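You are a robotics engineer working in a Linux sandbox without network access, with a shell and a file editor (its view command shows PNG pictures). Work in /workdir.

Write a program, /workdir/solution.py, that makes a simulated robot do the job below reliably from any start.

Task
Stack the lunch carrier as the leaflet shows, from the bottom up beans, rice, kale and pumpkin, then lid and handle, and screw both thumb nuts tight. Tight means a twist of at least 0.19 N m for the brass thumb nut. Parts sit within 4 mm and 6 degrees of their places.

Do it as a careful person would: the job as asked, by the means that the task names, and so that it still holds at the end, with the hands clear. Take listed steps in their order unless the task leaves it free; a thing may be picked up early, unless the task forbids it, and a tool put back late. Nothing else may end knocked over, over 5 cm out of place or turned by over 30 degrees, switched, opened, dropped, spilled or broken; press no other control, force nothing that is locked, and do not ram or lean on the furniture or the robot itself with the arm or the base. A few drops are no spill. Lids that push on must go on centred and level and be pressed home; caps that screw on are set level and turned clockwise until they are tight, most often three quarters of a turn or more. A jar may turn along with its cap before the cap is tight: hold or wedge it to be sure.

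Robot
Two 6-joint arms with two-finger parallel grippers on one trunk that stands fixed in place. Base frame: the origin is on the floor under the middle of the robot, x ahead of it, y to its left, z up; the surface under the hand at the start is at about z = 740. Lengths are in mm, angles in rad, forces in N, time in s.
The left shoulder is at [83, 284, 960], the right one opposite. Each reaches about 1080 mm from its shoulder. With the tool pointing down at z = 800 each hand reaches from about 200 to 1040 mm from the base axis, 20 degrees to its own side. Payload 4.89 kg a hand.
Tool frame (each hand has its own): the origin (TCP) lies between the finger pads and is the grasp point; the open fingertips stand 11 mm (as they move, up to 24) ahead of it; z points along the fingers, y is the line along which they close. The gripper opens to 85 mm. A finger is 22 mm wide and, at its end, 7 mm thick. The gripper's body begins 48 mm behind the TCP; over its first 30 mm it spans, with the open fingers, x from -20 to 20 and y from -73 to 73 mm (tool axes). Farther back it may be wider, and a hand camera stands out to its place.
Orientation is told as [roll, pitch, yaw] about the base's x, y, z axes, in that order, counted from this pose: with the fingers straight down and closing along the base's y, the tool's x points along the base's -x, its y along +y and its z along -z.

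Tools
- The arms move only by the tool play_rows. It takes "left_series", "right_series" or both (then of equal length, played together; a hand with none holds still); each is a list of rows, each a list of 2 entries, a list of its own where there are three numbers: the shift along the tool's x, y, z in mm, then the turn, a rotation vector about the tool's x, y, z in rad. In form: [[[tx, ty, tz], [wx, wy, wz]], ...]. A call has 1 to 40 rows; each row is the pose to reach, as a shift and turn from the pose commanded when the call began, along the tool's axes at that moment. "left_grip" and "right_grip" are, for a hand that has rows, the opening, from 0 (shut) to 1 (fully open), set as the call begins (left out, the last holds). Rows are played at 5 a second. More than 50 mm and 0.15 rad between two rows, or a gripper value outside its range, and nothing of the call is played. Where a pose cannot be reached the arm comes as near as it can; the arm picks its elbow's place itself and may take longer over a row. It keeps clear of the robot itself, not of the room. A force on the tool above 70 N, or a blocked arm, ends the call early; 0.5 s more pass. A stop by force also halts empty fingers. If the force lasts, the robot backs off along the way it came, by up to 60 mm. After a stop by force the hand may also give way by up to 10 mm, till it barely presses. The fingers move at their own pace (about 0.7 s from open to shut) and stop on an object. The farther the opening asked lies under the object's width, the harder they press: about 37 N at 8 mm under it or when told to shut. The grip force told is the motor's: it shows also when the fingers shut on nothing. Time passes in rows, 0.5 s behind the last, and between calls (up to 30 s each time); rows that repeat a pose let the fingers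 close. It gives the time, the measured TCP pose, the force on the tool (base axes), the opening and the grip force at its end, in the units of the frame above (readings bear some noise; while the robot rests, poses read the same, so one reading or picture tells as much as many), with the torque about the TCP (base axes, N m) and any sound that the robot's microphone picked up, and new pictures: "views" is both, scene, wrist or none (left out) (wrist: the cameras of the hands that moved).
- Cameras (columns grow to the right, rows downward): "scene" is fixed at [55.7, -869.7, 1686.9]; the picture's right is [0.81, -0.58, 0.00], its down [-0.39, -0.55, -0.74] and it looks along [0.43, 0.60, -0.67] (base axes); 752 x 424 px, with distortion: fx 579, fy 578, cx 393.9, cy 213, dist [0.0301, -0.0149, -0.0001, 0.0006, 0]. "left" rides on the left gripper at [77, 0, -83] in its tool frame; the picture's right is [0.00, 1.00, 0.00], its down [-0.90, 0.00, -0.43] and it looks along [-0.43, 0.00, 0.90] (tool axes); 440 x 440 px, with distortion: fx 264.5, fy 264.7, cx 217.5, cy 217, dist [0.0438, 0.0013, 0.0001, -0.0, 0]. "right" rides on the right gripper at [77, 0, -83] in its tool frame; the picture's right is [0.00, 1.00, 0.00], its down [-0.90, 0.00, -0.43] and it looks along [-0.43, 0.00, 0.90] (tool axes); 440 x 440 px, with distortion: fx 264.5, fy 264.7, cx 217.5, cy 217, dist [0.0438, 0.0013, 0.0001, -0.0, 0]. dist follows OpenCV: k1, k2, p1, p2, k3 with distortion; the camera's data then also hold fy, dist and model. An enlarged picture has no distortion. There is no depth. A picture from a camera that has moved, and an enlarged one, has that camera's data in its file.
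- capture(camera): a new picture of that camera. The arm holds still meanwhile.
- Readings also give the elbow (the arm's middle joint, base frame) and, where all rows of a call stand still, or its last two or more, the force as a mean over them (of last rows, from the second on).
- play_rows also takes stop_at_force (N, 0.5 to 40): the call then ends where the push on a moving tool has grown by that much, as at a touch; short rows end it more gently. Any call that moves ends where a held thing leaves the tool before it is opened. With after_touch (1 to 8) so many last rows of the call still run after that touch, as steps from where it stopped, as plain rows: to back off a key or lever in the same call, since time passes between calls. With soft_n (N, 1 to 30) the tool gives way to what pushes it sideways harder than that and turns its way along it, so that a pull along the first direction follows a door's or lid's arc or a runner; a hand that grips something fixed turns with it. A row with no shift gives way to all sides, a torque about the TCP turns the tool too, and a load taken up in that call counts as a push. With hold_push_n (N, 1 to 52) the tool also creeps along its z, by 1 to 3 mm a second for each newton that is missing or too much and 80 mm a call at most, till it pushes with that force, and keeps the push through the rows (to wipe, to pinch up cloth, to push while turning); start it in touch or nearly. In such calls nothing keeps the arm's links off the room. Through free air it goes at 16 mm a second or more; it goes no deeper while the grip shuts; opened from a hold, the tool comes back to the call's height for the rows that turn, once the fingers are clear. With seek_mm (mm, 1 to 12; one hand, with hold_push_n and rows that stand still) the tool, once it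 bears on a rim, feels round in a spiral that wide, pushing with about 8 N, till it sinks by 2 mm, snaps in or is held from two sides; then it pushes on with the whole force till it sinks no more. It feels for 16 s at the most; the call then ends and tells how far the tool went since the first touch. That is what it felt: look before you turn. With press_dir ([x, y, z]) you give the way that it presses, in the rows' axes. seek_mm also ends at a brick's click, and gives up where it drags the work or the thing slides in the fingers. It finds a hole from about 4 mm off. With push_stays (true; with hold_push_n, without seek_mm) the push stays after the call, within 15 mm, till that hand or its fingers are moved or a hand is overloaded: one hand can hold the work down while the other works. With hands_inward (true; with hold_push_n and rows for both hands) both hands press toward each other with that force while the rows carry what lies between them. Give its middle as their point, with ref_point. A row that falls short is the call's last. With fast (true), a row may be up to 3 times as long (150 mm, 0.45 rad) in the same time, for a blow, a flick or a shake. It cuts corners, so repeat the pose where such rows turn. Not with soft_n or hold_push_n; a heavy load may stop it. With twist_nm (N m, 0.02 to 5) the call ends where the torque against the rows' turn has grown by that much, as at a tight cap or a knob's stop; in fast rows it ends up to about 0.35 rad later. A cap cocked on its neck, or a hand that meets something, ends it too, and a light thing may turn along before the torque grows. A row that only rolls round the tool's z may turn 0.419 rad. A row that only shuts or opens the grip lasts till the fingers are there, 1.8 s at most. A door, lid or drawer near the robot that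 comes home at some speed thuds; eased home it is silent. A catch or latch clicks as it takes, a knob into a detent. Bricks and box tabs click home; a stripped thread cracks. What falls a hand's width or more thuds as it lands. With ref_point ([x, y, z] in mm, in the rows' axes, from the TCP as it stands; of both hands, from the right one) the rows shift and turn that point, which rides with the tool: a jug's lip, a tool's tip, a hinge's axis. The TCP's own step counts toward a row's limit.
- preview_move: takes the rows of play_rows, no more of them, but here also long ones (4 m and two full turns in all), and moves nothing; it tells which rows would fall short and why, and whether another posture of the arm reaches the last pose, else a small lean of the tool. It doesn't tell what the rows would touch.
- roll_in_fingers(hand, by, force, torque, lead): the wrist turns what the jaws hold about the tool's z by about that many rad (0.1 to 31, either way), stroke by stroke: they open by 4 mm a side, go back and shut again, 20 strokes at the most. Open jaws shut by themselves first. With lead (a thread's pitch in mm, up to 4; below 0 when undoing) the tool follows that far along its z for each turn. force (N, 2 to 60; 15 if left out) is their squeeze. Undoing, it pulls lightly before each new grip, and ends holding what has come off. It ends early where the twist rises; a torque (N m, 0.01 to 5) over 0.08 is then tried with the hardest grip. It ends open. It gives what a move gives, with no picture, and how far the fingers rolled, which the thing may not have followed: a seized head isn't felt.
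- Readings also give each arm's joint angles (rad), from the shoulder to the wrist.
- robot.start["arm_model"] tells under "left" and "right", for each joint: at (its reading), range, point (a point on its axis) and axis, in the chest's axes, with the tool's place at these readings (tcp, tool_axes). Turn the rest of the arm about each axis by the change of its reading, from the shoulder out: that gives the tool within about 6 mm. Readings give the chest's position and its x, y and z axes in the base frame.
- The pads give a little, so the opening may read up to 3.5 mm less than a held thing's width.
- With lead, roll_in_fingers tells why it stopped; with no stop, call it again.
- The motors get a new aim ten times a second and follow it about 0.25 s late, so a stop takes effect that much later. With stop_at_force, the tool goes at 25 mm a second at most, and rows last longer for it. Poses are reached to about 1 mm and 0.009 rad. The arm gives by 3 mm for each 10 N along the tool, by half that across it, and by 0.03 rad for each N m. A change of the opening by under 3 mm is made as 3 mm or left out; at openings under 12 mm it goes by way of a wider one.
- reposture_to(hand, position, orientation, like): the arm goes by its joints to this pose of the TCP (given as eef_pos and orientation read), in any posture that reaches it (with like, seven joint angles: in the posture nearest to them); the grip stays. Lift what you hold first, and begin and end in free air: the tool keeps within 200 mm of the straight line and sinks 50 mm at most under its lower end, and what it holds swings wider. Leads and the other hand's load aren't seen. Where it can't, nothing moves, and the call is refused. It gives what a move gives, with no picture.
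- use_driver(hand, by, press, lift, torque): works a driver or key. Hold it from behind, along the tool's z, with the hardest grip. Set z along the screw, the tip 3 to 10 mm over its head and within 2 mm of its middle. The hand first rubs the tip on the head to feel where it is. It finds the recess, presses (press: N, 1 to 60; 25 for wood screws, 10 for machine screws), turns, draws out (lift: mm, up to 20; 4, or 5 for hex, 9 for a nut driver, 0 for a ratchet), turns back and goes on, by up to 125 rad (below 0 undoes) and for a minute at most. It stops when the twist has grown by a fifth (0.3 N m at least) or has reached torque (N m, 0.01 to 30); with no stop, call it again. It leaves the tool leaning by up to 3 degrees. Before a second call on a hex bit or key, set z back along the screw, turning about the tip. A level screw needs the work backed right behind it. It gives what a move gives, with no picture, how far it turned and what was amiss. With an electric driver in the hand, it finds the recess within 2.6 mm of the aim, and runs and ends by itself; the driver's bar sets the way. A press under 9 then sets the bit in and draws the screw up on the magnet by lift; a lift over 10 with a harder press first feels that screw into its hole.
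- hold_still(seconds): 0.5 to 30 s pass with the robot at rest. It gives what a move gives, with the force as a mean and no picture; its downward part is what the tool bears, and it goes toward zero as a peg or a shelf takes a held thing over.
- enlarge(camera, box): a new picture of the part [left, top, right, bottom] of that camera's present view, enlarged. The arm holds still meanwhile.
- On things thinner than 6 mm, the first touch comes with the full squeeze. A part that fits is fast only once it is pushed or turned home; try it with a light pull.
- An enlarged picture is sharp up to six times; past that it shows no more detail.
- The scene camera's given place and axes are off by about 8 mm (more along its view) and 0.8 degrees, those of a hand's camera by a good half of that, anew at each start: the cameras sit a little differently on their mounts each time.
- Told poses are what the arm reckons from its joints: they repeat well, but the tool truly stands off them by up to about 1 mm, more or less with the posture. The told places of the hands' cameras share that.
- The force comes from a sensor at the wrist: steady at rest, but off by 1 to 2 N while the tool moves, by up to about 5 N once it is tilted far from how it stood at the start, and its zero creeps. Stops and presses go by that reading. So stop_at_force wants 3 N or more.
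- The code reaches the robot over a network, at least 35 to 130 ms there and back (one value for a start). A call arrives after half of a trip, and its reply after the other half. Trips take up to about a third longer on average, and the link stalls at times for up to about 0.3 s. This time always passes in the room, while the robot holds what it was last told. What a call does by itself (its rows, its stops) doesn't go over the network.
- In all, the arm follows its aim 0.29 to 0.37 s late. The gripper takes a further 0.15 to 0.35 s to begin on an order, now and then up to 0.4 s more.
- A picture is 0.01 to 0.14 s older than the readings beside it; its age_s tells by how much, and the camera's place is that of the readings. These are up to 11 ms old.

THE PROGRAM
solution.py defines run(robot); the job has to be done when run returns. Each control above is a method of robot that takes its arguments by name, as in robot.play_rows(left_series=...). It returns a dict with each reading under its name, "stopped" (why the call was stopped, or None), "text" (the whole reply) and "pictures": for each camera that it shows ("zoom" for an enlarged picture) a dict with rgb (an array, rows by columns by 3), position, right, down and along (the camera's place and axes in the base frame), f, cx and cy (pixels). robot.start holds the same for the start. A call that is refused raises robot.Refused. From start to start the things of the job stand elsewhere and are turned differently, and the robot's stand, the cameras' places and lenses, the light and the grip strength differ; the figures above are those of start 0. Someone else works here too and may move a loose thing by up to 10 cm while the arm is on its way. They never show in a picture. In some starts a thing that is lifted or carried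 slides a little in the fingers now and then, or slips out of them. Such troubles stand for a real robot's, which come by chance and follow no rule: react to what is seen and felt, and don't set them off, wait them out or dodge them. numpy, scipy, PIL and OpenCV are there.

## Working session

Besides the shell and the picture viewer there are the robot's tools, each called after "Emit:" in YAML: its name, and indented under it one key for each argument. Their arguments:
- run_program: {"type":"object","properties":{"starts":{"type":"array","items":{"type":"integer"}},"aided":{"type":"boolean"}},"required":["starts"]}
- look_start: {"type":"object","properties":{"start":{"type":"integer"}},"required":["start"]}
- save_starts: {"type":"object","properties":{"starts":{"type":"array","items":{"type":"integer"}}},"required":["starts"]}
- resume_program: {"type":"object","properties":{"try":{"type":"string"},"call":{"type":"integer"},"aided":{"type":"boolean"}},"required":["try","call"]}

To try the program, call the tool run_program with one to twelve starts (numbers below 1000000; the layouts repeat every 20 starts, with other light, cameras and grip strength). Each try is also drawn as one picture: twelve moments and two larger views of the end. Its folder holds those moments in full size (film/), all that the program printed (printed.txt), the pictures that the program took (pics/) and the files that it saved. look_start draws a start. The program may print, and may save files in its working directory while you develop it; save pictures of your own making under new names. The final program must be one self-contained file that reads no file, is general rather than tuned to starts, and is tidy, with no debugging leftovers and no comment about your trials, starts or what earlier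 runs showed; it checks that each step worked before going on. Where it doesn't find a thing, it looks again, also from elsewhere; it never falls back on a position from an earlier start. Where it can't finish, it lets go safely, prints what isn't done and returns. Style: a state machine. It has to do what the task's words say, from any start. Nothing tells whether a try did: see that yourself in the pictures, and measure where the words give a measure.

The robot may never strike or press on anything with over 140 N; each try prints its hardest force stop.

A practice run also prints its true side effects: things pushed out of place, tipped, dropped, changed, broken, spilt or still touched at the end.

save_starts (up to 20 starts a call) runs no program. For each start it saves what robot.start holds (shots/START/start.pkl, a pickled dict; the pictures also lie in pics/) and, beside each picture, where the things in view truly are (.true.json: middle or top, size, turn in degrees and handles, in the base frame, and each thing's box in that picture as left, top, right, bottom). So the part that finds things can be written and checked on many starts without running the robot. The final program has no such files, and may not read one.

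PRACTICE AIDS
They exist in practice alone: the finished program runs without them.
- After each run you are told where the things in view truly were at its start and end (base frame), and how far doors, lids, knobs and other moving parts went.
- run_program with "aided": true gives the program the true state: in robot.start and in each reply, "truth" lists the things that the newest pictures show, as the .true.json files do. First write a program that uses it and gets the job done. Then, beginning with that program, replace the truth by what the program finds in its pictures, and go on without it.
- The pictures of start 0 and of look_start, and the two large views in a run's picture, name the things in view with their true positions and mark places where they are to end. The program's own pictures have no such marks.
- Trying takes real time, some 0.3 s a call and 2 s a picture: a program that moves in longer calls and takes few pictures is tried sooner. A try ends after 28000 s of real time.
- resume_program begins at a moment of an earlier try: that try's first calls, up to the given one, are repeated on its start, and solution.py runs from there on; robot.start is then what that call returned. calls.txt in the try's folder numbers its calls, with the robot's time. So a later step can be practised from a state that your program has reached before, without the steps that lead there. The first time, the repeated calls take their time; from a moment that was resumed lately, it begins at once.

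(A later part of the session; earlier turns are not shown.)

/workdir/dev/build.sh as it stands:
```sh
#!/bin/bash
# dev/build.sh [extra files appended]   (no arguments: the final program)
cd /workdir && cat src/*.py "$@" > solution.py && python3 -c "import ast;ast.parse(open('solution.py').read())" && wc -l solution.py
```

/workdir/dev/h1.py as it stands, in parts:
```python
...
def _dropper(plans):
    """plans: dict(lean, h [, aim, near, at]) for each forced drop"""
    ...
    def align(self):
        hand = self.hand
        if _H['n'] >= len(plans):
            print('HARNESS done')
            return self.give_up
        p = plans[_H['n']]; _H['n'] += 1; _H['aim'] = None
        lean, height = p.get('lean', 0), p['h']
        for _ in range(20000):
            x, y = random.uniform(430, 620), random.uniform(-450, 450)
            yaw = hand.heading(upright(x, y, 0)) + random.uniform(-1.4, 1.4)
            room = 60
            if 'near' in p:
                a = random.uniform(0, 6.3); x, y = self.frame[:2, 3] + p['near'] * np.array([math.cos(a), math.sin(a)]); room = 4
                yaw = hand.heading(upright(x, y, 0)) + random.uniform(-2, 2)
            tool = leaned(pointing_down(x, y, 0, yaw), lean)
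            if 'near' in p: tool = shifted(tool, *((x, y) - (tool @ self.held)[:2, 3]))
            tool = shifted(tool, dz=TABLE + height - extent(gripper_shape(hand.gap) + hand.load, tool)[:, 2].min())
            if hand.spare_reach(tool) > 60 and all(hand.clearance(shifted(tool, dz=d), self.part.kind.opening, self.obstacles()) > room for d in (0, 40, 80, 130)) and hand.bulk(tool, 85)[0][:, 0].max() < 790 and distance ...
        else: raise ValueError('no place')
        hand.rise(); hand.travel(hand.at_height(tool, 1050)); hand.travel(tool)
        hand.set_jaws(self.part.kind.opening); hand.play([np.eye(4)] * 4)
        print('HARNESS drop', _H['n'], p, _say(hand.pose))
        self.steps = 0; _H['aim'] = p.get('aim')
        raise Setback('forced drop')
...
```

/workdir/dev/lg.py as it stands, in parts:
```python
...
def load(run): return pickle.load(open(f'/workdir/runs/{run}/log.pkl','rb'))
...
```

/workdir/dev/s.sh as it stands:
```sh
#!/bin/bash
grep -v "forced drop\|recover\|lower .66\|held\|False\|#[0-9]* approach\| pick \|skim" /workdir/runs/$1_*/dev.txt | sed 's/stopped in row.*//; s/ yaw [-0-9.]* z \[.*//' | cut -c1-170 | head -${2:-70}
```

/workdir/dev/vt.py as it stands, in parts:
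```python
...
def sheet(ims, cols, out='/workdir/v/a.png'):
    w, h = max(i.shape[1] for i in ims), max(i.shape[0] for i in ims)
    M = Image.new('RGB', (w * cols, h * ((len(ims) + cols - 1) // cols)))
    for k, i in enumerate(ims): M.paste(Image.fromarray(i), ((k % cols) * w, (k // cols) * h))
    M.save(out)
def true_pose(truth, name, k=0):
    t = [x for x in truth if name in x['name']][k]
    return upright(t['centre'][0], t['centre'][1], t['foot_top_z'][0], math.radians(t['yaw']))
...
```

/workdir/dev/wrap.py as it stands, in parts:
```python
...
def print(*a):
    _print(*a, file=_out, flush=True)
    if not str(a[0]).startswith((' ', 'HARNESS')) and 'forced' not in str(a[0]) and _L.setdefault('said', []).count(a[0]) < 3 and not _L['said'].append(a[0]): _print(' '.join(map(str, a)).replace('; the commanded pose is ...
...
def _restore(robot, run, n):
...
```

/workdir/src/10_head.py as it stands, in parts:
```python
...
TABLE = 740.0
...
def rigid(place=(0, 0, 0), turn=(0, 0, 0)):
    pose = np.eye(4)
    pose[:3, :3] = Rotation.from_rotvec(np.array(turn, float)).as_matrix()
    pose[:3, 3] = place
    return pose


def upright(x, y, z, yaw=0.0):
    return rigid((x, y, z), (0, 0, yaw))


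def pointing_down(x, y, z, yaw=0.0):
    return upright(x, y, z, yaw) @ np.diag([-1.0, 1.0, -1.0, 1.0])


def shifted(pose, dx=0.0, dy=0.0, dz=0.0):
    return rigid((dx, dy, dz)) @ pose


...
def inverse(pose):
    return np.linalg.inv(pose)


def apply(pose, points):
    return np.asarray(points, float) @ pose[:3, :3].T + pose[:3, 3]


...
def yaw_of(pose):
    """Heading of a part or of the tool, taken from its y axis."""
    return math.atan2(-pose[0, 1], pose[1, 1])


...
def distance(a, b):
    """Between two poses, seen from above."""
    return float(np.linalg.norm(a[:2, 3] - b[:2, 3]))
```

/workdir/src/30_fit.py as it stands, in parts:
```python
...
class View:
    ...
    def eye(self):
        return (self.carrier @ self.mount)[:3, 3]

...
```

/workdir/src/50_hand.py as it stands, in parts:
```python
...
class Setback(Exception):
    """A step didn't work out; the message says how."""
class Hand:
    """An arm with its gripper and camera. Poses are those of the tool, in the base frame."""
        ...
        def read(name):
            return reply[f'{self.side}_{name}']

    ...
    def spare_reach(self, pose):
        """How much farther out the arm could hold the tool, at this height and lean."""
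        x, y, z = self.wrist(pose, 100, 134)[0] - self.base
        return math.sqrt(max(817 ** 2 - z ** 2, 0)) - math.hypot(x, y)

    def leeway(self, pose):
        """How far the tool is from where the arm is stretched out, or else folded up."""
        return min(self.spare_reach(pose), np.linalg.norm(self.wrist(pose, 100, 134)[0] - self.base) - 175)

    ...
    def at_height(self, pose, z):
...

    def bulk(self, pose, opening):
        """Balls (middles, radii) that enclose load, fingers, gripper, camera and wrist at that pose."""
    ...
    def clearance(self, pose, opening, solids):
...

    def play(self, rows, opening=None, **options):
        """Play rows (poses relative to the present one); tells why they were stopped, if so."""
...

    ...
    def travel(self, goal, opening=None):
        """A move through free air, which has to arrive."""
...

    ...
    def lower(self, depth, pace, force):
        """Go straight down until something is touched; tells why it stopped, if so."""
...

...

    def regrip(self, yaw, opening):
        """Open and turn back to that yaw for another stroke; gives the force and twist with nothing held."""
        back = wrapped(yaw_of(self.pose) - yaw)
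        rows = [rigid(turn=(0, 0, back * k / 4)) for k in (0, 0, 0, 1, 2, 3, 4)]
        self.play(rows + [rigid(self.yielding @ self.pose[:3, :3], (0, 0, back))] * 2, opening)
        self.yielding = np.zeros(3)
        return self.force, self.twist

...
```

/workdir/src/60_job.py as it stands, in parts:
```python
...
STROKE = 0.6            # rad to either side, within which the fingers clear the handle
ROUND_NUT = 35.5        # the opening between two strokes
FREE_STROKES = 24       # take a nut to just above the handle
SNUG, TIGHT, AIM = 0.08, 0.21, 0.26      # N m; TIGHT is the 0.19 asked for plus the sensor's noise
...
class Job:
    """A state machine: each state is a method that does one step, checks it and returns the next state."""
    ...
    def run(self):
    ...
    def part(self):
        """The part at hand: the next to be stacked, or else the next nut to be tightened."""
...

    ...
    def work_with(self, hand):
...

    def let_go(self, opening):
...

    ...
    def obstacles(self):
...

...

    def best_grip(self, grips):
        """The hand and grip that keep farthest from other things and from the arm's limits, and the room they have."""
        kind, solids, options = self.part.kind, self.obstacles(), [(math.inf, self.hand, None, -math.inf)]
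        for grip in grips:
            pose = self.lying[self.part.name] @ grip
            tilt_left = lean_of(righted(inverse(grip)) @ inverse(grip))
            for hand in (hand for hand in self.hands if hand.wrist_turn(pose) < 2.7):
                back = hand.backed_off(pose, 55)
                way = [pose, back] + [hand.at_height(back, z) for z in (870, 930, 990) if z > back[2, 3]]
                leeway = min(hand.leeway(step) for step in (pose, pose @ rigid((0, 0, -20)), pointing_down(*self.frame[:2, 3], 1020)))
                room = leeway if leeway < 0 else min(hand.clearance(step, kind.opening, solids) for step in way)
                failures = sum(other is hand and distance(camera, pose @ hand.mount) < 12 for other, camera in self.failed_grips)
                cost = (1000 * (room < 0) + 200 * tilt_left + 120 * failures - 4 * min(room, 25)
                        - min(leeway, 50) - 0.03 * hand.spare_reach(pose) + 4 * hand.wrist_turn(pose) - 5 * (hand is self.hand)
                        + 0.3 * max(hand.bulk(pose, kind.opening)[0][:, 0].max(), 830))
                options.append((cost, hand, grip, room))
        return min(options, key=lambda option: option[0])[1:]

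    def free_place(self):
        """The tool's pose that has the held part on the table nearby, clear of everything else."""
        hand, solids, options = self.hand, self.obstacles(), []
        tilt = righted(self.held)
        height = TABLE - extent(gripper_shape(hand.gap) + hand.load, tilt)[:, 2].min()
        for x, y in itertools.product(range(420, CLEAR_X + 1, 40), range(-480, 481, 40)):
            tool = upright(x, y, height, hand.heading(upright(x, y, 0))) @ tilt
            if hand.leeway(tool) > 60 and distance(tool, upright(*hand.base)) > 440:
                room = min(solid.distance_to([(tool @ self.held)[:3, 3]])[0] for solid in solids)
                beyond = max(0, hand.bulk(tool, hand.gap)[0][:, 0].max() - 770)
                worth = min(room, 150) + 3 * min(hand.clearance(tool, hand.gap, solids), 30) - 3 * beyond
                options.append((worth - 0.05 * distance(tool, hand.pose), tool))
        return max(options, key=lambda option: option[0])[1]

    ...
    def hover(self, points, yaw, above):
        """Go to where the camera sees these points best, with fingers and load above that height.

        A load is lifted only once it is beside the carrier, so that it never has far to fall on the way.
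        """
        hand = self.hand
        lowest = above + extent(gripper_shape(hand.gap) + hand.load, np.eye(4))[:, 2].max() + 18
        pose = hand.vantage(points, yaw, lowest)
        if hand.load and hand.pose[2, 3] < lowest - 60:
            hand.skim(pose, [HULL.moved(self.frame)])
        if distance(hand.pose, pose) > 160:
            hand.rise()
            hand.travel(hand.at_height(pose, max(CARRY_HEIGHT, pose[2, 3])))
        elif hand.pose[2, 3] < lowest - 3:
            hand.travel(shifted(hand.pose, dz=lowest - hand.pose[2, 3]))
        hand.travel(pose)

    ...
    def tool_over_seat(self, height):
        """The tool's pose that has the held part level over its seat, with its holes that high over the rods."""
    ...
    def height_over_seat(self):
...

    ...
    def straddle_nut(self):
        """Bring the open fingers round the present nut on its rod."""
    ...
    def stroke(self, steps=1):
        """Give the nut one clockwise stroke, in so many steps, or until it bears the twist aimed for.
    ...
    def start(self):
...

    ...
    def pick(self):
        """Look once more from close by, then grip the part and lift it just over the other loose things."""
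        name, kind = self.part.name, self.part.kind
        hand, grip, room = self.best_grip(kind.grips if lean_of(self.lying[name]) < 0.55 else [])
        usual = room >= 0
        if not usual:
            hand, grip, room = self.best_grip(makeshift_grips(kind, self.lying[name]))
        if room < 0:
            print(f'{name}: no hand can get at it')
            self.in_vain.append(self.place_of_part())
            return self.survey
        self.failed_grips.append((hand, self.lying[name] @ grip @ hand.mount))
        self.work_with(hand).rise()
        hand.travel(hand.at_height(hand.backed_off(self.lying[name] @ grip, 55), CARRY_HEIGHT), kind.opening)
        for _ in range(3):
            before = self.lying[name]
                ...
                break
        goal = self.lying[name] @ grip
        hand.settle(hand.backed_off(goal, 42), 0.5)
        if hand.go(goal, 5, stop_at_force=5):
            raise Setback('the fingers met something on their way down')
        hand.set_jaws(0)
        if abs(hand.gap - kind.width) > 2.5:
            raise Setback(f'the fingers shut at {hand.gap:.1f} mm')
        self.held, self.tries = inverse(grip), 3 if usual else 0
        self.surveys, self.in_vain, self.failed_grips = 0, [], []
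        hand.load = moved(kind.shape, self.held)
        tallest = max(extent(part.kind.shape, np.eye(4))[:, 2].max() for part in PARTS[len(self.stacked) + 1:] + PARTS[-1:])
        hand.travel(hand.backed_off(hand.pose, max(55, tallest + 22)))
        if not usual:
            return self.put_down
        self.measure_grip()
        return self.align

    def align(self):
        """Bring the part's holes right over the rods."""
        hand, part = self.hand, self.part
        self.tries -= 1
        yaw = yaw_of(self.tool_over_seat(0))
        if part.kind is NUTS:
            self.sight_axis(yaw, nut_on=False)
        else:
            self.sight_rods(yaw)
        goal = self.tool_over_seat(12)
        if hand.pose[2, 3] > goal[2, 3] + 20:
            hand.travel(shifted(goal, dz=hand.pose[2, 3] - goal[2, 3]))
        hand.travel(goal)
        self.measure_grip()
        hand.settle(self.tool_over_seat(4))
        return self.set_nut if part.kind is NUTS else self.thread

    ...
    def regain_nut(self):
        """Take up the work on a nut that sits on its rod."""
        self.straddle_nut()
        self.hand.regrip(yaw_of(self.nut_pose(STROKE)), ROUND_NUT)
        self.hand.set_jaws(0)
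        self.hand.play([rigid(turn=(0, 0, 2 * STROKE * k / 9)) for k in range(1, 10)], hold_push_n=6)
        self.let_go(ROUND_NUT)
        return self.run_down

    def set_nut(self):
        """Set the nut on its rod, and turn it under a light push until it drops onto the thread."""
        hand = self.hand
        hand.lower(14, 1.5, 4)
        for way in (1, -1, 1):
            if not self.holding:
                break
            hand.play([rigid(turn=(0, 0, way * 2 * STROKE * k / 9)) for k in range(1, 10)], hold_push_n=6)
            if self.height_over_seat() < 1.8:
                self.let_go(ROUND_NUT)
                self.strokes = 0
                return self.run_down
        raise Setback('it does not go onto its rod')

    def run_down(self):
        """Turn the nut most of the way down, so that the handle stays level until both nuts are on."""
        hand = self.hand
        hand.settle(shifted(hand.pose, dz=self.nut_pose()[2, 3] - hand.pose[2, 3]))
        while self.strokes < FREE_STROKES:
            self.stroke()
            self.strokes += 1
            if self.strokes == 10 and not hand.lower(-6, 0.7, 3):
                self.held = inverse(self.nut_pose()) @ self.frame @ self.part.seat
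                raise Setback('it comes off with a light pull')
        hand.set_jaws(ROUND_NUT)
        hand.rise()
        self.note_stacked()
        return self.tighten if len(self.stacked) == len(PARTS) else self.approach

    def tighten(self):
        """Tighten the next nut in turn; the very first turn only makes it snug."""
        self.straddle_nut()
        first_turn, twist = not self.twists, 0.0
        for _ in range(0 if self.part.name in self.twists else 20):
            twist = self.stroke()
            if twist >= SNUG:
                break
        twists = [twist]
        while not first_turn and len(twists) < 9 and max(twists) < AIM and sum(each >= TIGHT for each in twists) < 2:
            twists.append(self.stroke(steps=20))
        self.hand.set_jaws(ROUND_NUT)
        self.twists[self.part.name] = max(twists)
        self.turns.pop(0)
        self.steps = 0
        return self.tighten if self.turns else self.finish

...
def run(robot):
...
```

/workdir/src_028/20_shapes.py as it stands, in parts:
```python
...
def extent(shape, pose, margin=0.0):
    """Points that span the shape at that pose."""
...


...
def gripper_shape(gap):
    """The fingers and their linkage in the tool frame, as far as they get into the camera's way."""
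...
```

```bash
cd /workdir && cat > dev/e3.py <<'E'
exec(open('/workdir/dev/vt.py').read())
import json
class R: pass
for s in range(20):
    r = R(); r.start = pickle.load(open(f'/workdir/shots/{s}/start.pkl', 'rb'))
    T = {}
    for f in glob.glob(f'/workdir/shots/{s}/pics/*.true.json'):
        for t in json.load(open(f))['things']: T[t['name'], tuple(t['centre'])] = t
    T = list(T.values()); hs = [Hand(r, 'left'), Hand(r, 'right')]
    if not any('frame' in t['name'] for t in T): print(s, 'no frame'); continue
    fr = true_pose(T, 'frame')
    rods = [apply(fr, (x, 0, 0)) for x in (69, -69)]
    out = '%2d frame %4.0f %4.0f rods ' % (s, *fr[:2, 3]) + ' '.join('%s:%s' % (h.side[0], '/'.join('%.0f' % h.spare_reach(pointing_down(*p[:2], 1000)) for p in rods)) for h in hs)
    out += ' mid ' + '/'.join('%.0f' % h.spare_reach(pointing_down(*fr[:2, 3], 1020)) for h in hs)
    out += ' nuts ' + ' '.join('/'.join('%.0f' % h.spare_reach(pointing_down(*t['centre'][:2], 766)) for h in hs) for t in T if 'nut' in t['name'])
    print(out)
E
python3 dev/e3.py
```

```text
 0 frame  512  243 rods l:440/355 r:139/11 mid 393/68 nuts 228/-170 336/261
 1 frame  503    3 rods l:220/322 r:313/221 mid 266/261 nuts 186/-48 206/-91
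 2 frame  544  -45 rods l:274/143 r:249/282 mid 201/262 nuts 314/-59 224/-80
 3 frame  573  -57 rods l:234/122 r:304/198 mid 172/245 nuts 51/-110 345/-47
 4 frame  547 -143 rods l:143/120 r:256/389 mid 127/315 nuts 428/259 295/76
 5 frame  612  -63 rods l:97/191 r:159/286 mid 138/216 nuts 255/-88 111/-139
 6 frame  597   37 rods l:205/230 r:238/110 mid 213/167 nuts 79/-38 91/-104
 7 frame  554  -51 rods l:138/255 r:215/311 mid 190/257 nuts 211/-165 449/8
 8 frame  514   16 rods l:264/276 r:322/182 mid 266/244 nuts 130/-185 229/-154
 9 frame  518   71 rods l:349/259 r:266/149 mid 299/201 nuts 373/65 482/21
10 frame  472   41 rods l:254/392 r:244/275 mid 316/256 nuts 483/94 364/-94
11 frame  543   86 rods l:257/327 r:234/124 mid 287/173 nuts 231/-226 376/-114
12 frame  550   54 rods l:316/220 r:153/239 mid 262/191 nuts 260/-169 212/-84
13 frame  531   22 rods l:330/199 r:212/251 mid 257/227 nuts 359/-151 480/-58
14 frame  640  -79 rods l:173/53 r:260/153 mid 106/200 nuts 216/-134 246/-70
15 frame  513   13 rods l:205/340 r:226/277 mid 265/247 nuts 362/41 394/-56
16 frame  680 -103 rods l:-0/133 r:136/228 mid 59/176 nuts 36/-102 116/-39
17 frame  642  -14 rods l:103/200 r:106/233 mid 145/162 nuts 175/29 341/93
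18 frame  470  109 rods l:299/441 r:197/218 mid 362/204 nuts 162/-114 509/152
19 frame  613  123 rods l:188/318 r:56/147 mid 246/96 nuts 288/25 183/-185
```

```bash
cd /workdir && cat dev/lg.py; python3 - <<'E'
import pickle
L=pickle.load(open('/workdir/runs/037_start56/log.pkl','rb'))
for k,e in enumerate(L):
    if e['state']=='align' and 'nut' in e['part']: print(k,e['n'],e['part'],round(e['pic']['f']),e['tool'][:3,3].round(1))
E
grep mount runs/037_start5[4-9]/dev.txt
```

```text
exec(open('/workdir/dev/vt.py').read())
P={p.name:p for p in PARTS}
def load(run): return pickle.load(open(f'/workdir/runs/{run}/log.pkl','rb'))
def view_of(e,load=False):
    scr=gripper_shape(e['gap'])+(moved(P[e['part']].kind.shape,e['held']) if load and e['held'] is not None else [])
    return View(e['pic'],e['tool'],e['mount'],moved(scr,e['tool']))
def inhand(log):
    """entries that are pictures of the held part"""
    out=[]
    for k,e in enumerate(log):
        if e['held'] is None: continue
        if e['state'] in('pick','thread') or (e['state']=='align' and (k+1==len(log) or log[k+1]['state']!='align')): out.append(e)
    return out
86 271 first nut 435 [ 760.6  -71.7 1022.4]
87 272 first nut 1412 [ 760.6  -71.7 1022.4]
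88 276 first nut 438 [ 759.5  -71.5 1022.7]
89 277 first nut 1429 [ 759.5  -71.5 1022.7]
90 281 first nut 425 [ 768.4  -60.8 1023. ]
91 282 first nut 1381 [ 768.4  -60.8 1023. ]
96 308 first nut 438 [ 759.1  -71.1 1022.2]
97 309 first nut 1428 [ 759.1  -71.1 1022.2]
98 312 first nut 948 [ 742.1 -130.3  967.1]
103 391 second nut 413 [ 689.2  -60.5 1022.8]
104 394 second nut 272 [ 633.6   14.  1205.4]
105 397 second nut 420 [ 682.4 -139.8 1023.3]
106 398 second nut 1521 [ 682.4 -139.8 1023.3]
107 401 second nut 1132 [ 607.  -159.9  968.1]
108 412 second nut 413 [ 662.2 -104.7 1022.9]
109 413 second nut 1194 [ 662.2 -104.7 1022.9]
110 416 second nut 1132 [ 608.  -161.1  967.5]
runs/037_start54/dev.txt:    mount [1.  1.3 9.6] [15.4  1.3 -6.8]
runs/037_start54/dev.txt:    mount [-2.7 -0.4 -2.6] [-9.3  1.9  1.2]
runs/037_start55/dev.txt:    mount [ 4.1 -4.3  4.3] [ 2.7 10.6  0.5]
runs/037_start55/dev.txt:    mount [-1.3 -3.2 -4.5] [ 1.7 -2.9 -7.4]
runs/037_start56/dev.txt:    mount [-1.   0.4 -3.8] [-1.7  4.1 -2. ]
runs/037_start56/dev.txt:    mount [1.8 5.3 0.1] [ 6.1 -6.5 -0.8]
runs/037_start57/dev.txt:    mount [-0.4 -1.8 -4.5] [ 9.8  2.8 -4.8]
runs/037_start57/dev.txt:    mount [ 2.2  1.  -3.1] [-2.4  7.4 10.9]
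runs/037_start58/dev.txt:    mount [-1.8 -1.1  4.7] [-1.4 -1.6 -4.1]
runs/037_start58/dev.txt:    mount [ 0.2  0.3 -2.3] [ 3.5 -5.7 -8.7]
runs/037_start59/dev.txt:    mount [ 5.4  5.4 -2.7] [ 1.7  0.8 -6.2]
runs/037_start59/dev.txt:    mount [-2.   0.4  4.6] [ 9.2 -6.4  1. ]
```

```bash
cd /workdir && python3 - <<'E'
p='src/60_job.py'; s=open(p).read()
def rep(a,b):
    global s
    assert s.count(a)==1,(a,s.count(a)); s=s.replace(a,b)
rep("hand.travel(shifted(hand.pose, dz=lowest - hand.pose[2, 3]))","hand.travel(hand.at_height(hand.pose, lowest))")
rep("hand.travel(shifted(goal, dz=hand.pose[2, 3] - goal[2, 3]))","hand.travel(hand.at_height(goal, hand.pose[2, 3]))")
rep('''    def best_grip(self, grips):''','''    def can_seat(self, hand):
        """Whether that hand reaches the present part's seat with ease."""
        return hand.spare_reach(pointing_down(*(self.frame @ self.part.seat)[:2, 3], 1000)) > 30

    def best_grip(self, grips):''')
rep("""                leeway = min(hand.leeway(step) for step in (pose, pose @ rigid((0, 0, -20)), pointing_down(*self.frame[:2, 3], 1020)))
""","""                leeway = min(hand.leeway(pose), hand.leeway(pose @ rigid((0, 0, -20))))
""")
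rep("""                cost = (1000 * (room < 0) + 200 * tilt_left + 120 * failures - 4 * min(room, 25)
""","""                cost = (1000 * (room < 0) - 150 * self.can_seat(hand) + 200 * tilt_left + 120 * failures - 4 * min(room, 25)
""")
rep('''        """The tool's pose that has the held part on the table nearby, clear of everything else."""
        hand, solids, options = self.hand, self.obstacles(), []
''','''        """The tool's pose that has the held part on the table, clear of everything else and handy for its seat."""
        hand, solids, options = self.hand, self.obstacles(), []
        users = [hand] if self.can_seat(hand) else self.hands
''')
rep("""            if hand.leeway(tool) > 60 and distance(tool, upright(*hand.base)) > 440:
""","""            if all(user.leeway(tool) > 60 and distance(tool, upright(*user.base)) > 440 for user in users):
""")
rep("""        self.held, self.tries = inverse(grip), 3 if usual else 0
""","""        self.held, self.tries = inverse(grip), 3 if usual and self.can_seat(hand) else 0
""")
rep("""        if not usual:
            return self.put_down
""","""        if not self.tries:
            return self.put_down
""")
a=s.index('    def set_nut(self):'); b=s.index('    def run_down(self):')
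s=s[:a]+'''    def set_nut(self):
        """Set the nut on its rod and start it under a light push; if it perches on the tip, feel for the rod."""
        hand = self.hand
        hand.lower(14, 1.5, 4)
        hand.push_and_turn(2 * STROKE)
        if self.holding and self.height_over_seat() > 1.8:
            hand.play([np.eye(4)] * 3, hold_push_n=6, seek_mm=4)
        if not self.holding or self.height_over_seat() > 1.8:
            raise Setback('it does not go onto its rod')
        self.let_go(ROUND_NUT)
        self.strokes = 0
        return self.run_down

'''+s[b:]
rep("""        self.hand.play([rigid(turn=(0, 0, 2 * STROKE * k / 9)) for k in range(1, 10)], hold_push_n=6)
""","""        self.hand.push_and_turn(2 * STROKE)
""")
rep("""        while self.strokes < FREE_STROKES:
            self.stroke()
            self.strokes += 1
""","""        while self.strokes < FREE_STROKES and self.stroke() < TIGHT:
            self.strokes += 1
""")
rep("""        self.straddle_nut()
        first_turn""","""        self.work_with(max(self.hands, key=lambda hand: (self.can_seat(hand), hand is self.hand)))
        self.straddle_nut()
        first_turn""")
rep("else 20):","else 36):")
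open(p,'w').write(s)
p='src/50_hand.py'; s=open(p).read()
rep('''    def regrip(self, yaw, opening):''','''    def push_and_turn(self, angle):
        """Turn clockwise under a light push."""
        self.play([rigid(turn=(0, 0, angle * k / 9)) for k in range(1, 10)], hold_push_n=6)

    def regrip(self, yaw, opening):''')
open(p,'w').write(s)
E
awk '/approach lid/{f=1} f' runs/037_start59/dev.txt | sed 's/stopped in row \([0-9]*\) .* hand):/r\1/' | cut -c1-150 | grep -v "close\|held (\|  *m " | head -90
```

```text
   309 #185 approach lid left
    made out 0:0.98/316 at [812.  60. 770.] true [813.0, 61.0, 758.0] tilt 0 yaw -7.0 z [740.0, 776.0]
   313 #189 pick lid left
    grip left (812.5 59.9 783.0 yaw -96.5 tilt 0.0 0.0) room 57
lid: it is not where it was seen
   321 #192 recover lid left
   325 #194 approach lid left
    made out 0:1.00/308 at [856. -14. 770.] true [856.0, -13.0, 758.0] tilt 0 yaw -6.0 z [740.0, 776.0]
   331 #198 pick lid left
    grip right (855.6 -14.0 783.0 yaw 83.9 tilt 0.0 0.0) room 121
   354 #209 align lid right
    skim to (693.0 2.5 871.8 yaw 83.7 tilt -0.3 0.3) left 208
   371 #223 thread lid right
    lower [10  2  3] z 959.5 F [-0.3  1.3 -0.3] 
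    lower [14.6  5.   6. ] z 945.0 F [ 0.7  1.  -0.9] 
    lower [10.1  1.5  5. ] z 939.1 F [ 0.2  0.7 -0.1] r9 the force on the tool changed
   381 #229 inspect lid right
   383 #232 approach handle right
    made out 0:0.96/346 at [ 653. -378.  798.] true [653.0, -378.0, 774.0] tilt 0 yaw 60.0 z [740.0, 808.0]
   390 #236 pick handle right
    grip right (653.3 -378.0 804.5 yaw -30.1 tilt 0.0 0.0) room 376
   406 #247 align handle right
    STOP r15 the held thing left the tool; the commanded pose is now the measured one
handle: the right hand did not arrive (r15 the held thing left the tool; the commanded pose is now the measured one)
   411 #248 recover handle right
   415 #250 inspect handle right
handle: it is not on its seat
   418 #254 approach handle right
    made out 0:0.95/309 at [633. -73. 798.] true [633.0, -73.0, 774.0] tilt 0 yaw 122.0 z [740.0, 808.0]
   424 #258 pick handle right
    grip right (633.4 -72.9 804.5 yaw 31.9 tilt 0.0 0.0) room 80
   436 #266 align handle right
    skim to (629.9 -25.4 860.0 yaw 40.8 tilt -0.3 0.0) left 226
   451 #279 thread handle right
    lower [10  2  3] z 987.9 F [ 0.   1.  -0.5] 
    lower [7.3 5.  6. ] z 980.2 F [-0.1  0.9  0.4] 
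    lower [9.6 1.5 5. ] z 974.9 F [0.7 1.2 0.5] r9 the force on the tool changed
   460 #285 inspect handle right
   462 #288 approach first nut right
    made out 0:0.99/165 180:0.62/56 at [804. 401. 751.] true [804.0, 402.0, 748.0] tilt 0 yaw -22.0 z [740.0, 757.0]
   473 #293 pick first nut left
    grip left (804.2 401.2 766.5 yaw -0.0 tilt 0.0 0.0) room 153
   485 #302 align first nut left
    skim to (699.8 269.6 820.8 yaw 15.7 tilt -0.1 0.1) left 128
   500 #314 set_nut first nut left
    lower [14.   1.5  4. ] z 950.4 F [ 0.6 -0.7  0.5] r10 the force on the tool changed
   507 #317 run_down first nut left
    lower [-6.   0.7  3. ] z 947.1 F [ 0.  -0.7  0.1] r5 the force on the tool changed 
    strokes . . . . . . . . . . . . . . . . . . . . . . . . grip 41.5
   645 #370 approach second nut left
    made out 0:0.97/161 180:0.63/58 at [674. 237. 751.] true [675.0, 238.0, 748.0] tilt 0 yaw 60.0 z [740.0, 757.0]
   648 #373 pick second nut left
    grip left (674.4 237.3 766.5 yaw -90.0 tilt 0.0 0.0) room 27
   662 #382 align second nut left
    skim to (674.6 237.4 821.1 yaw -90.0 tilt -0.2 -0.1) left 100
    STOP r10 the held thing left the tool; the commanded pose is now the measured one
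    TEXT heard: thud
second nut: the left hand did not arrive (r10 the held thing left the tool; the commanded pose is now the measured one)
   665 #383 recover second nut left
   668 #385 inspect second nut left
second nut: it is not on its seat
   671 #389 approach second nut left
    made out 0:0.86/120 180:0.91/182 at [640. 350. 746.] true [640.0, 350.0, 748.0] tilt 180 yaw -24.0 z [740.0, 757.0]
   678 #393 pick second nut left
    grip left False room -inf
    grip left (633.1 349.6 768.5 yaw 0.0 tilt -24.9 0.0) room 99
   693 #403 put_down second nut left
    skim to (540.3 360.0 817.9 yaw 8.8 tilt -24.9 -0.1) left 0
    lower [66  5  5] z 769.3 F [1.6 3.4 1. ] 
    lower [16.   1.5  3. ] z 759.9 F [1.2 3.2 1.6] r10 the force on the tool changed
   710 #409 approach second nut left
    made out 0:0.53/10 180:0.49/-5 42:0.54/14 90:0.98/192 at [518. 356. 753.] true [521.0, 356.0, 753.0] tilt 90 yaw -81.0 z [736.0, 770.0]
   713 #412 pick second nut left
    grip left False room -inf
    grip left (511.4 354.6 768.5 yaw 8.7 tilt -24.9 0.0) room 128
   732 #422 put_down second nut left
    skim to (487.9 351.3 817.9 yaw 8.7 tilt -24.7 0.3) left 15
    lower [66  5  5] z 770.0 F [1.3 3.3 1.3] 
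    lower [16.   1.5  3. ] z 760.3 F [1.4 2.8 1.8] r10 the force on the tool changed
   747 #427 approach second nut left
    made out 0:0.96/155 180:0.58/35 at [484. 357. 751.] true [484.0, 357.0, 748.0] tilt 0 yaw -153.0 z [740.0, 757.0]
   750 #430 pick second nut left
    grip left (483.8 356.8 766.5 yaw -0.0 tilt 0.0 0.0) room 137
   764 #441 align second nut left
    skim to (531.4 282.4 821.4 yaw 11.6 tilt 0.1 -0.2) left 144
   778 #453 set_nut second nut left
    lower [14.   1.5  4. ] z 953.5 F [ 0.1 -0.7 -1.1] r8 the force on the tool changed 
   785 #456 run_down second nut left
    lower [-6.   0.7  3. ] z 945.0 F [-0.3 -0.7  0. ] r5 the force on the tool changed 
    strokes . . . . . . . . . . . . . . . . . . . . . . . . grip 42.0
```

```bash
cd /workdir && python3 - <<'E'
p='src/60_job.py'; s=open(p).read()
def rep(a,b):
    global s
    assert s.count(a)==1,(a,s.count(a)); s=s.replace(a,b)
rep("""        hand.lower(14, 1.5, 4)
        hand.push_and_turn(2 * STROKE)
""","""        hand.lower(14, 1.5, 4)
        if self.holding:
            hand.push_and_turn(2 * STROKE)
""")
open(p,'w').write(s)
p='dev/h1.py'; s=open(p).read()
rep("""        for _ in range(20000):
""","""        for _ in range(20000):
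            if 'over' in p:
                at = self.frame if p['over'] == 'frame' else self.lying[p['over']]
                a = random.uniform(0, 6.3); yaw = yaw_of(self.tool_over_seat(0)) + p.get('turn', 0)
                tool = pointing_down(0, 0, 0, yaw)
                tool = shifted(tool, *(at[:2, 3] + p['off'] * np.array([math.cos(a), math.sin(a)]) - (tool @ self.held)[:2, 3]))
                tool = shifted(tool, dz=TABLE + height - extent(gripper_shape(hand.gap) + hand.load, tool)[:, 2].min())
                if hand.spare_reach(tool) > 30 and hand.bulk(tool, 85)[0][:, 0].max() < 850 and hand.clearance(tool, 30, self.obstacles()) > 3: break
                continue
""")
open(p,'w').write(s)
E
cat > dev/t4.py <<'E'
def _resume(robot, run, n):
    job, name = _restore(robot, run, n)
    Job.start = getattr(Job, name)
    job.run()
def _run(robot):
    _resume(robot, '037_start56', 253)
E
dev/build.sh dev/wrap.py dev/t4.py; grep " approach \| pick " runs/028_start44/dev.txt | head -12
```

```text
1438 solution.py
    64 #38 approach bean tin left
    82 #41 pick bean tin right
   128 #72 approach rice tin right
   132 #75 pick rice tin right
   172 #102 approach kale tin right
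   179 #105 pick kale tin right
   186 #109 approach kale tin right
   186 #111 approach kale tin right
   189 #113 pick kale tin right
   233 #145 approach pumpkin tin right
   242 #149 pick pumpkin tin left
   282 #178 approach lid left
```

Emit:
resume_program:
  try: "037_start56"
  call: 253
  aided: true

```text
start 56: the program ran to its end; ended at 1135 s after 352 calls; force stops 0; side effects: none; picture: runs/041_start56/film.png
truly, at the start (base frame, mm): lunch carrier frame middle [680.0, -103.0, 834.0], turned -22.0 degrees; blue bean tin middle [891.0, -292.0, 761.0], turned 10.0 degrees; red rice tin middle [651.0, 114.0, 761.0], turned -57.0 degrees; yellow kale tin middle [565.0, -303.0, 761.0], turned -151.0 degrees; green pumpkin tin middle [853.0, 61.0, 761.0], turned -177.0 degrees; lunch carrier lid middle [917.0, -121.0, 758.0], turned -88.0 degrees; lunch carrier handle middle [814.0, -510.0, 774.0], turned -37.0 degrees; brass thumb nut middle [909.0, 156.0, 748.0], turned -8.0 degrees; brass thumb nut middle [828.0, 162.0, 748.0], turned 34.0 degrees
truly, at the end (base frame, mm): lunch carrier frame middle [679.0, -104.0, 834.0], turned -21.0 degrees; blue bean tin middle [679.0, -103.0, 773.0], turned -21.0 degrees; red rice tin middle [679.0, -104.0, 809.0], turned -21.0 degrees; yellow kale tin middle [679.0, -105.0, 845.0], turned 158.0 degrees; green pumpkin tin middle [679.0, -104.0, 880.0], turned 159.0 degrees; lunch carrier lid middle [679.0, -105.0, 913.0], turned -22.0 degrees; lunch carrier handle middle [678.0, -105.0, 944.0], turned -21.0 degrees; brass thumb nut middle [615.0, -79.0, 926.0], turned -155.0 degrees; brass thumb nut middle [743.0, -129.0, 926.0], turned -59.0 degrees
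The first nut bears 0.39 N m.
The second nut bears 0.27 N m.
end clock 1135.3 calls 352 pictures 27
```

```bash
cd /workdir && sed 's/stopped in row \([0-9]*\) .* hand):/r\1/' runs/041_start56/dev.txt | cut -c1-170 | grep -v "close\|held (\|  *m \|made out" | head -70
```

```text
   441 #1 approach first nut right
   450 #6 pick first nut left
    grip left (827.9 161.9 766.5 yaw -0.0 tilt 0.0 0.0) room 57
   463 #14 put_down first nut left
    skim to (699.5 159.9 821.7 yaw -10.8 tilt 0.0 -0.1) left 1
    lower [66  5  5] z 775.6 F [ 1.3  0.4 -0.2] 
    lower [16.   1.5  3. ] z 766.5 F [1.6 0.6 0.5] r10 the force on the tool changed
   480 #21 approach first nut left
   488 #25 pick first nut right
    grip right (699.4 159.8 766.5 yaw 22.5 tilt 0.0 0.0) room 8
   502 #35 align first nut right
    skim to (699.6 43.3 822.0 yaw 18.2 tilt -0.1 0.0) left 196
   520 #48 set_nut first nut right
    lower [14.   1.5  4. ] z 949.7 F [-0.1  0.2  0.5] r11 the force on the tool change
   528 #51 run_down first nut right
    lower [-6.   0.7  3. ] z 945.0 F [-0.8  0.  -0.1] r5 the force on the tool changed
    strokes . . . . . . . . . . . . . . . . . . . . . . . . grip 35.0
   673 #103 approach second nut right
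   681 #107 pick second nut left
    grip left (908.8 155.6 766.5 yaw -0.0 tilt 0.0 0.0) room 190
   695 #117 align second nut left
    skim to (696.0 55.3 822.2 yaw 6.4 tilt 0.1 -0.2) left 116
   714 #130 set_nut second nut left
    lower [14.   1.5  4. ] z 955.4 F [1.  1.  1.2] r8 the force on the tool changed 
   722 #133 run_down second nut left
    lower [-6.   0.7  3. ] z 947.4 F [0.8 0.2 0.2] r5 the force on the tool changed 
    strokes . . . . . . . . 0.02/4 . . . . . . . . . . . . . . . grip 34.5
   868 #187 tighten second nut left
    lower [25  5  5] z 946.7 F [1.4 1.  0.8] 
    strokes -0.01/3 . . . . . . 0.12/2 grip 34.5
   929 #213 tighten first nut left
    lower [25  5  5] z 947.9 F [-0.5  0.1  0.1] 
    strokes 0.03/4 0.07/2 . . 0.11/1 8 8 9 7 8 9 8 7 6 8 10 9 10 8 10 11 10 11 10 10 S0.12/1 10 10 13 12 15 13 14 12 14 12 12 14 13 15 15 16 8 15 15 16 S0.17/1 17 18 20 1
  1054 #297 tighten second nut right
    lower [25  5  5] z 947.1 F [-0.9  0.1 -0.1] 
    strokes 22 20 21 20 26 20 24 26 24 27 26 28 S0.26/1 grip 34.6
  1085 #321 tighten first nut right
    lower [25  5  5] z 947.8 F [-1.1  0.1  0. ] 
    strokes 48 38 S0.39/1 grip 35.2
  1109 #336 tighten second nut right
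    lower [25  5  5] z 947.4 F [-0.8  0.1  0.4] 
    strokes 29 30 S0.27/0 grip 34.7
  1130 #350 finish second nut right
The first nut bears 0.39 N m.
The second nut bears 0.27 N m.
end clock 1135.3 calls 352 pictures 27
```

```bash
cd /workdir && python3 - <<'E'
p='src/60_job.py'; s=open(p).read()
def rep(a,b):
    global s
    assert s.count(a)==1,(a,s.count(a)); s=s.replace(a,b)
rep("""                worth = min(room, 150) + 3 * min(hand.clearance(tool, hand.gap, solids), 30) - 3 * beyond
""","""                clearance = min(user.clearance(tool, hand.gap, solids) for user in users)
                worth = min(room, 150) + 3 * min(clearance, 30) - 3 * beyond
""")
open(p,'w').write(s)
E
cat > dev/t4.py <<'E'
def _resume(robot, run, n):
    job, name = _restore(robot, run, n)
    Job.start = getattr(Job, name)
    job.run()
def _run(robot):
    _dropper([dict(h=120), dict(h=200), dict(over='first nut', off=30, h=85), dict(over='lid', off=60, h=85), dict(over='frame', off=125, h=200)])
    _resume(robot, '028_start44', 145)
E
dev/build.sh dev/wrap.py dev/h1.py dev/t4.py
```

```text
1490 solution.py
```

Emit:
resume_program:
  try: "028_start44"
  call: 145
  aided: true

```text
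start 44: the program ran to its end; ended at 491 s after 136 calls; force stops 0; side effects: none; picture: runs/042_start44/film.png
truly, at the start (base frame, mm): lunch carrier frame middle [547.0, -143.0, 834.0], turned 50.0 degrees; blue bean tin middle [655.0, -432.0, 761.0], turned -81.0 degrees; red rice tin middle [725.0, 56.0, 761.0], turned -177.0 degrees; yellow kale tin middle [430.0, -379.0, 761.0], turned -60.0 degrees; green pumpkin tin middle [702.0, 319.0, 761.0], turned -23.0 degrees; lunch carrier lid middle [736.0, -107.0, 758.0], turned -75.0 degrees; lunch carrier handle middle [770.0, -310.0, 774.0], turned -101.0 degrees; brass thumb nut middle [463.0, 115.0, 748.0], turned 135.0 degrees; brass thumb nut middle [652.0, 191.0, 748.0], turned -24.0 degrees; lunch carrier leaflet middle [936.0, -277.0, 873.0], turned -88.0 degrees
truly, at the end (base frame, mm): lunch carrier frame middle [547.0, -143.0, 834.0], turned 50.0 degrees; blue bean tin middle [547.0, -144.0, 773.0], turned -130.0 degrees; red rice tin middle [546.0, -144.0, 809.0], turned -130.0 degrees; yellow kale tin middle [546.0, -144.0, 845.0], turned 50.0 degrees; green pumpkin tin middle [505.0, 272.0, 761.0], turned -175.0 degrees; lunch carrier lid middle [717.0, -83.0, 758.0], turned -82.0 degrees; lunch carrier handle middle [770.0, -310.0, 774.0], turned -101.0 degrees; brass thumb nut middle [463.0, 115.0, 748.0], turned 135.0 degrees; brass thumb nut middle [694.0, 168.0, 753.0], turned -90.0 degrees
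pumpkin tin: it is not on its seat
pumpkin tin: it is not on its seat
Not done: the pumpkin tin is not in its place.
Not done: the lid is not in its place.
Not done: the handle is not in its place.
Not done: the first nut is not in its place.
Not done: the second nut is not in its place.
end clock 491.4 calls 136 pictures 28
```

```bash
cd /workdir && dev/s.sh 042 70
```

```text
    made out 0:0.97/621 at [701. 318. 770.] true [702.0, 319.0, 761.0] tilt 0
    grip left (681.7 274.8 788.0 yaw -23.5 tilt 0.0 0.0) room 54
    close 0:0.97/602
    TEXT heard: thud
HARNESS drop 1 {'h': 120} (596.2 326.8 907.2 yaw -67.9 tilt -0.1 -0.0)
    made out 0:0.96/585 at [624. 338. 770.] true [625.0, 338.0, 761.0] tilt 0
    grip left (580.4 319.2 788.0 yaw -67.1 tilt 0.0 0.0) room 122
    close 0:0.94/566
    TEXT heard: thud
HARNESS drop 2 {'h': 200} (550.0 268.1 986.7 yaw 57.8 tilt 0.0 -0.1)
    made out 0:0.96/616 at [541. 274. 770.] true [542.0, 274.0, 761.0] tilt 0
    grip left (500.4 298.9 788.0 yaw 57.8 tilt 0.0 0.0) room 131
    close 0:0.93/558
HARNESS drop 3 {'over': 'first nut', 'off': 30, 'h': 85} (639.2 234.1 872.2 yaw 50.0 tilt 0.0 -0.2)
    made out 0:0.97/617 at [693. 230. 770.] true [694.0, 230.0, 761.0] tilt 0
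    grip left (722.9 266.7 788.0 yaw -39.7 tilt 0.0 0.0) room 69
    close 0:0.94/568
HARNESS drop 4 {'over': 'lid', 'off': 60, 'h': 85} (729.3 -128.1 871.4 yaw 50.4 tilt -0.1 0.0)
   385 #82 inspect pumpkin tin left
pumpkin tin: it is not on its seat
     m 0.93 0.93 0.33
    made out 0:0.77/331 11:0.96/606 at [ 767. -169.  777.] true [765.0, -168.0, 769.0] tilt 11
    grip right (806.6 -199.5 785.5 yaw 52.1 tilt 2.1 11.1) room 29
    close 11:0.97/627
HARNESS drop 5 {'over': 'frame', 'off': 125, 'h': 200} (644.9 -63.7 987.1 yaw 51.2 tilt -0.1 0.0)
   435 #108 inspect pumpkin tin right
pumpkin tin: it is not on its seat
     m 0.92 0.92 0.44
    made out 0:0.96/493 at [612. -24. 770.] true [613.0, -23.0, 761.0] tilt 0
    grip left (594.0 20.0 788.0 yaw 22.5 tilt 0.0 0.0) room 32
    close 0:0.98/617
HARNESS done
   467 #127 give_up pumpkin tin left
   467 #127 put_down pumpkin tin left
    lower [16.   1.5  3. ] z 787.8 F [-0.2 -0.1 -1.8] 
   489 #135 finish pumpkin tin left
Not done: the pumpkin tin is not in its place.
Not done: the lid is not in its place.
Not done: the handle is not in its place.
Not done: the first nut is not in its place.
Not done: the second nut is not in its place.
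end clock 491.4 calls 136 pictures 28
```

```bash
cd /workdir; cat > dev/t4.py <<'E'
def _resume(robot, run, n):
    job, name = _restore(robot, run, n)
    Job.start = getattr(Job, name)
    job.run()
def _run(robot):
    _dropper([dict(over='frame', off=80, h=205), dict(over='frame', off=45, h=205), dict(over='frame', off=20, h=200), dict(over='frame', off=6, h=180)])
    _resume(robot, '028_start44', 145)
E
dev/build.sh dev/wrap.py dev/h1.py dev/t4.py
```

```text
1490 solution.py
```

Emit:
resume_program:
  try: "028_start44"
  call: 145
  aided: true

```text
start 44: the program ran to its end; ended at 442 s after 102 calls; force stops 0; side effects: none; picture: runs/043_start44/film.png
truly, at the start (base frame, mm): lunch carrier frame middle [547.0, -143.0, 834.0], turned 50.0 degrees; blue bean tin middle [655.0, -432.0, 761.0], turned -81.0 degrees; red rice tin middle [725.0, 56.0, 761.0], turned -177.0 degrees; yellow kale tin middle [430.0, -379.0, 761.0], turned -60.0 degrees; green pumpkin tin middle [702.0, 319.0, 761.0], turned -23.0 degrees; lunch carrier lid middle [736.0, -107.0, 758.0], turned -75.0 degrees; lunch carrier handle middle [770.0, -310.0, 774.0], turned -101.0 degrees; brass thumb nut middle [463.0, 115.0, 748.0], turned 135.0 degrees; brass thumb nut middle [652.0, 191.0, 748.0], turned -24.0 degrees; lunch carrier leaflet middle [936.0, -277.0, 873.0], turned -88.0 degrees
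truly, at the end (base frame, mm): lunch carrier frame middle [547.0, -143.0, 834.0], turned 50.0 degrees; blue bean tin middle [546.0, -143.0, 773.0], turned -129.0 degrees; red rice tin middle [546.0, -143.0, 809.0], turned -130.0 degrees; yellow kale tin middle [547.0, -142.0, 845.0], turned 50.0 degrees; green pumpkin tin middle [530.0, -361.0, 761.0], turned -85.0 degrees; lunch carrier lid middle [736.0, -107.0, 758.0], turned -75.0 degrees; lunch carrier handle middle [770.0, -310.0, 774.0], turned -101.0 degrees; brass thumb nut middle [463.0, 115.0, 748.0], turned 135.0 degrees; brass thumb nut middle [652.0, 191.0, 748.0], turned -24.0 degrees
pumpkin tin: it is not on its seat
The pumpkin tin is nowhere to be had.
Not done: the pumpkin tin is not in its place.
Not done: the lid is not in its place.
Not done: the handle is not in its place.
Not done: the first nut is not in its place.
Not done: the second nut is not in its place.
end clock 442.2 calls 102 pictures 39
```

```bash
cd /workdir && dev/s.sh 043 40
```

```text
    made out 0:0.97/624 at [701. 318. 770.] true [702.0, 319.0, 761.0] tilt 0
    grip left (682.3 274.3 788.0 yaw -23.5 tilt 0.0 0.0) room 54
    close 0:0.97/595
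    TEXT heard: thud
HARNESS drop 1 {'over': 'frame', 'off': 80, 'h': 205} (552.1 -246.2 991.7 yaw 50.6 tilt -0.3 0.2)
   277 #23 inspect pumpkin tin left
pumpkin tin: it is not on its seat
     m 0.91 0.91 0.29
   289 #30 survey pumpkin tin right
   301 #39 list_parts pumpkin tin left
   301 #39 survey pumpkin tin left
   326 #52 list_parts pumpkin tin right
   326 #52 survey pumpkin tin right
   355 #65 list_parts pumpkin tin left
   355 #65 survey pumpkin tin left
   376 #74 list_parts pumpkin tin right
   376 #74 survey pumpkin tin right
   400 #87 list_parts pumpkin tin left
   400 #87 survey pumpkin tin left
   429 #100 list_parts pumpkin tin right
   429 #100 survey pumpkin tin right
The pumpkin tin is nowhere to be had.
   429 #100 give_up pumpkin tin right
   439 #101 finish pumpkin tin right
Not done: the pumpkin tin is not in its place.
Not done: the lid is not in its place.
Not done: the handle is not in its place.
Not done: the first nut is not in its place.
Not done: the second nut is not in its place.
end clock 442.2 calls 102 pictures 39
```

```bash
cd /workdir && python3 - <<'E'
exec(open('dev/lg.py').read())
L=load('043_start44')
for k,e in enumerate(L[:8]): print(k,e['state'],[ (t['centre'],t['tilt']) for t in e['truth'] if 'pumpkin' in t['name']])
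sheet([L[k]['pic']['rgb'] for k in (6,7)],2)
E
```

```text
0 approach [([702.0, 319.0, 761.0], 0)]
1 approach [([702.0, 319.0, 761.0], 0)]
2 pick [([702.0, 319.0, 761.0], 0)]
3 pick [([702.0, 319.0, 851.0], 0)]
4 inspect [([530.0, -361.0, 761.0], 180)]
5 inspect [([530.0, -361.0, 761.0], 180)]
6 approach [([530.0, -361.0, 761.0], 180)]
7 survey [([530.0, -361.0, 761.0], 180)]
```

View /workdir/v/a.png

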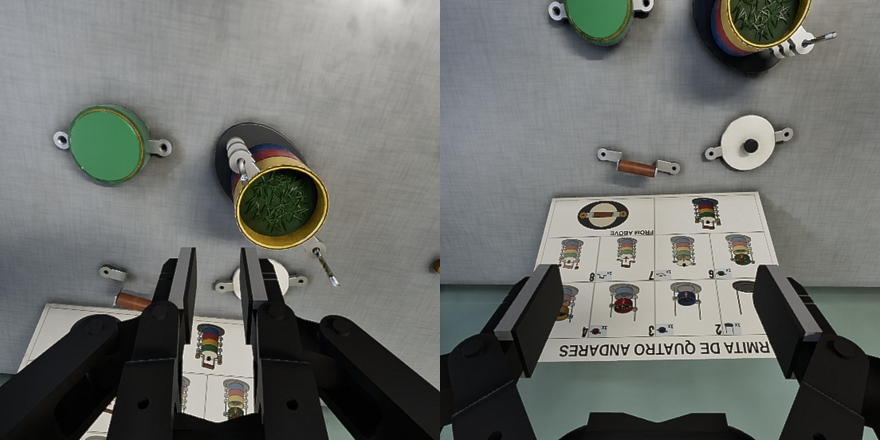

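```bash
cd /workdir; cat > dev/t4.py <<'E'
def _resume(robot, run, n):
    job, name = _restore(robot, run, n)
    Job.start = getattr(Job, name)
    job.run()
MOST_SURVEYS = 1
def _run(robot):
    _dropper([dict(over='frame', off=20, h=200), dict(over='frame', off=6, h=180), dict(over='frame', off=45, h=205)])
    _resume(robot, '028_start44', 145)
E
dev/build.sh dev/wrap.py dev/h1.py dev/t4.py
```

```text
1491 solution.py
```

Emit:
resume_program:
  try: "028_start44"
  call: 145
  aided: true

```text
start 44: the program ran to its end; ended at 375 s after 78 calls; force stops 0; side effects: none; picture: runs/044_start44/film.png
truly, at the start (base frame, mm): lunch carrier frame middle [547.0, -143.0, 834.0], turned 50.0 degrees; blue bean tin middle [655.0, -432.0, 761.0], turned -81.0 degrees; red rice tin middle [725.0, 56.0, 761.0], turned -177.0 degrees; yellow kale tin middle [430.0, -379.0, 761.0], turned -60.0 degrees; green pumpkin tin middle [702.0, 319.0, 761.0], turned -23.0 degrees; lunch carrier lid middle [736.0, -107.0, 758.0], turned -75.0 degrees; lunch carrier handle middle [770.0, -310.0, 774.0], turned -101.0 degrees; brass thumb nut middle [463.0, 115.0, 748.0], turned 135.0 degrees; brass thumb nut middle [652.0, 191.0, 748.0], turned -24.0 degrees; lunch carrier leaflet middle [936.0, -277.0, 873.0], turned -88.0 degrees
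truly, at the end (base frame, mm): lunch carrier frame middle [547.0, -143.0, 834.0], turned 50.0 degrees; blue bean tin middle [546.0, -143.0, 773.0], turned -130.0 degrees; red rice tin middle [546.0, -143.0, 809.0], turned -130.0 degrees; yellow kale tin middle [547.0, -142.0, 845.0], turned 50.0 degrees; green pumpkin tin middle [542.0, -124.0, 887.0], turned 51.0 degrees; lunch carrier lid middle [736.0, -107.0, 758.0], turned -75.0 degrees; lunch carrier handle middle [770.0, -310.0, 774.0], turned -101.0 degrees; brass thumb nut middle [463.0, 115.0, 748.0], turned 135.0 degrees; brass thumb nut middle [652.0, 191.0, 748.0], turned -24.0 degrees
pumpkin tin: the carrier cannot be made out
pumpkin tin: the carrier cannot be made out
pumpkin tin: the carrier cannot be made out
pumpkin tin: it is not on its seat
The pumpkin tin is nowhere to be had.
Not done: the pumpkin tin is not in its place.
Not done: the lid is not in its place.
Not done: the handle is not in its place.
Not done: the first nut is not in its place.
Not done: the second nut is not in its place.
end clock 374.6 calls 78 pictures 24
```

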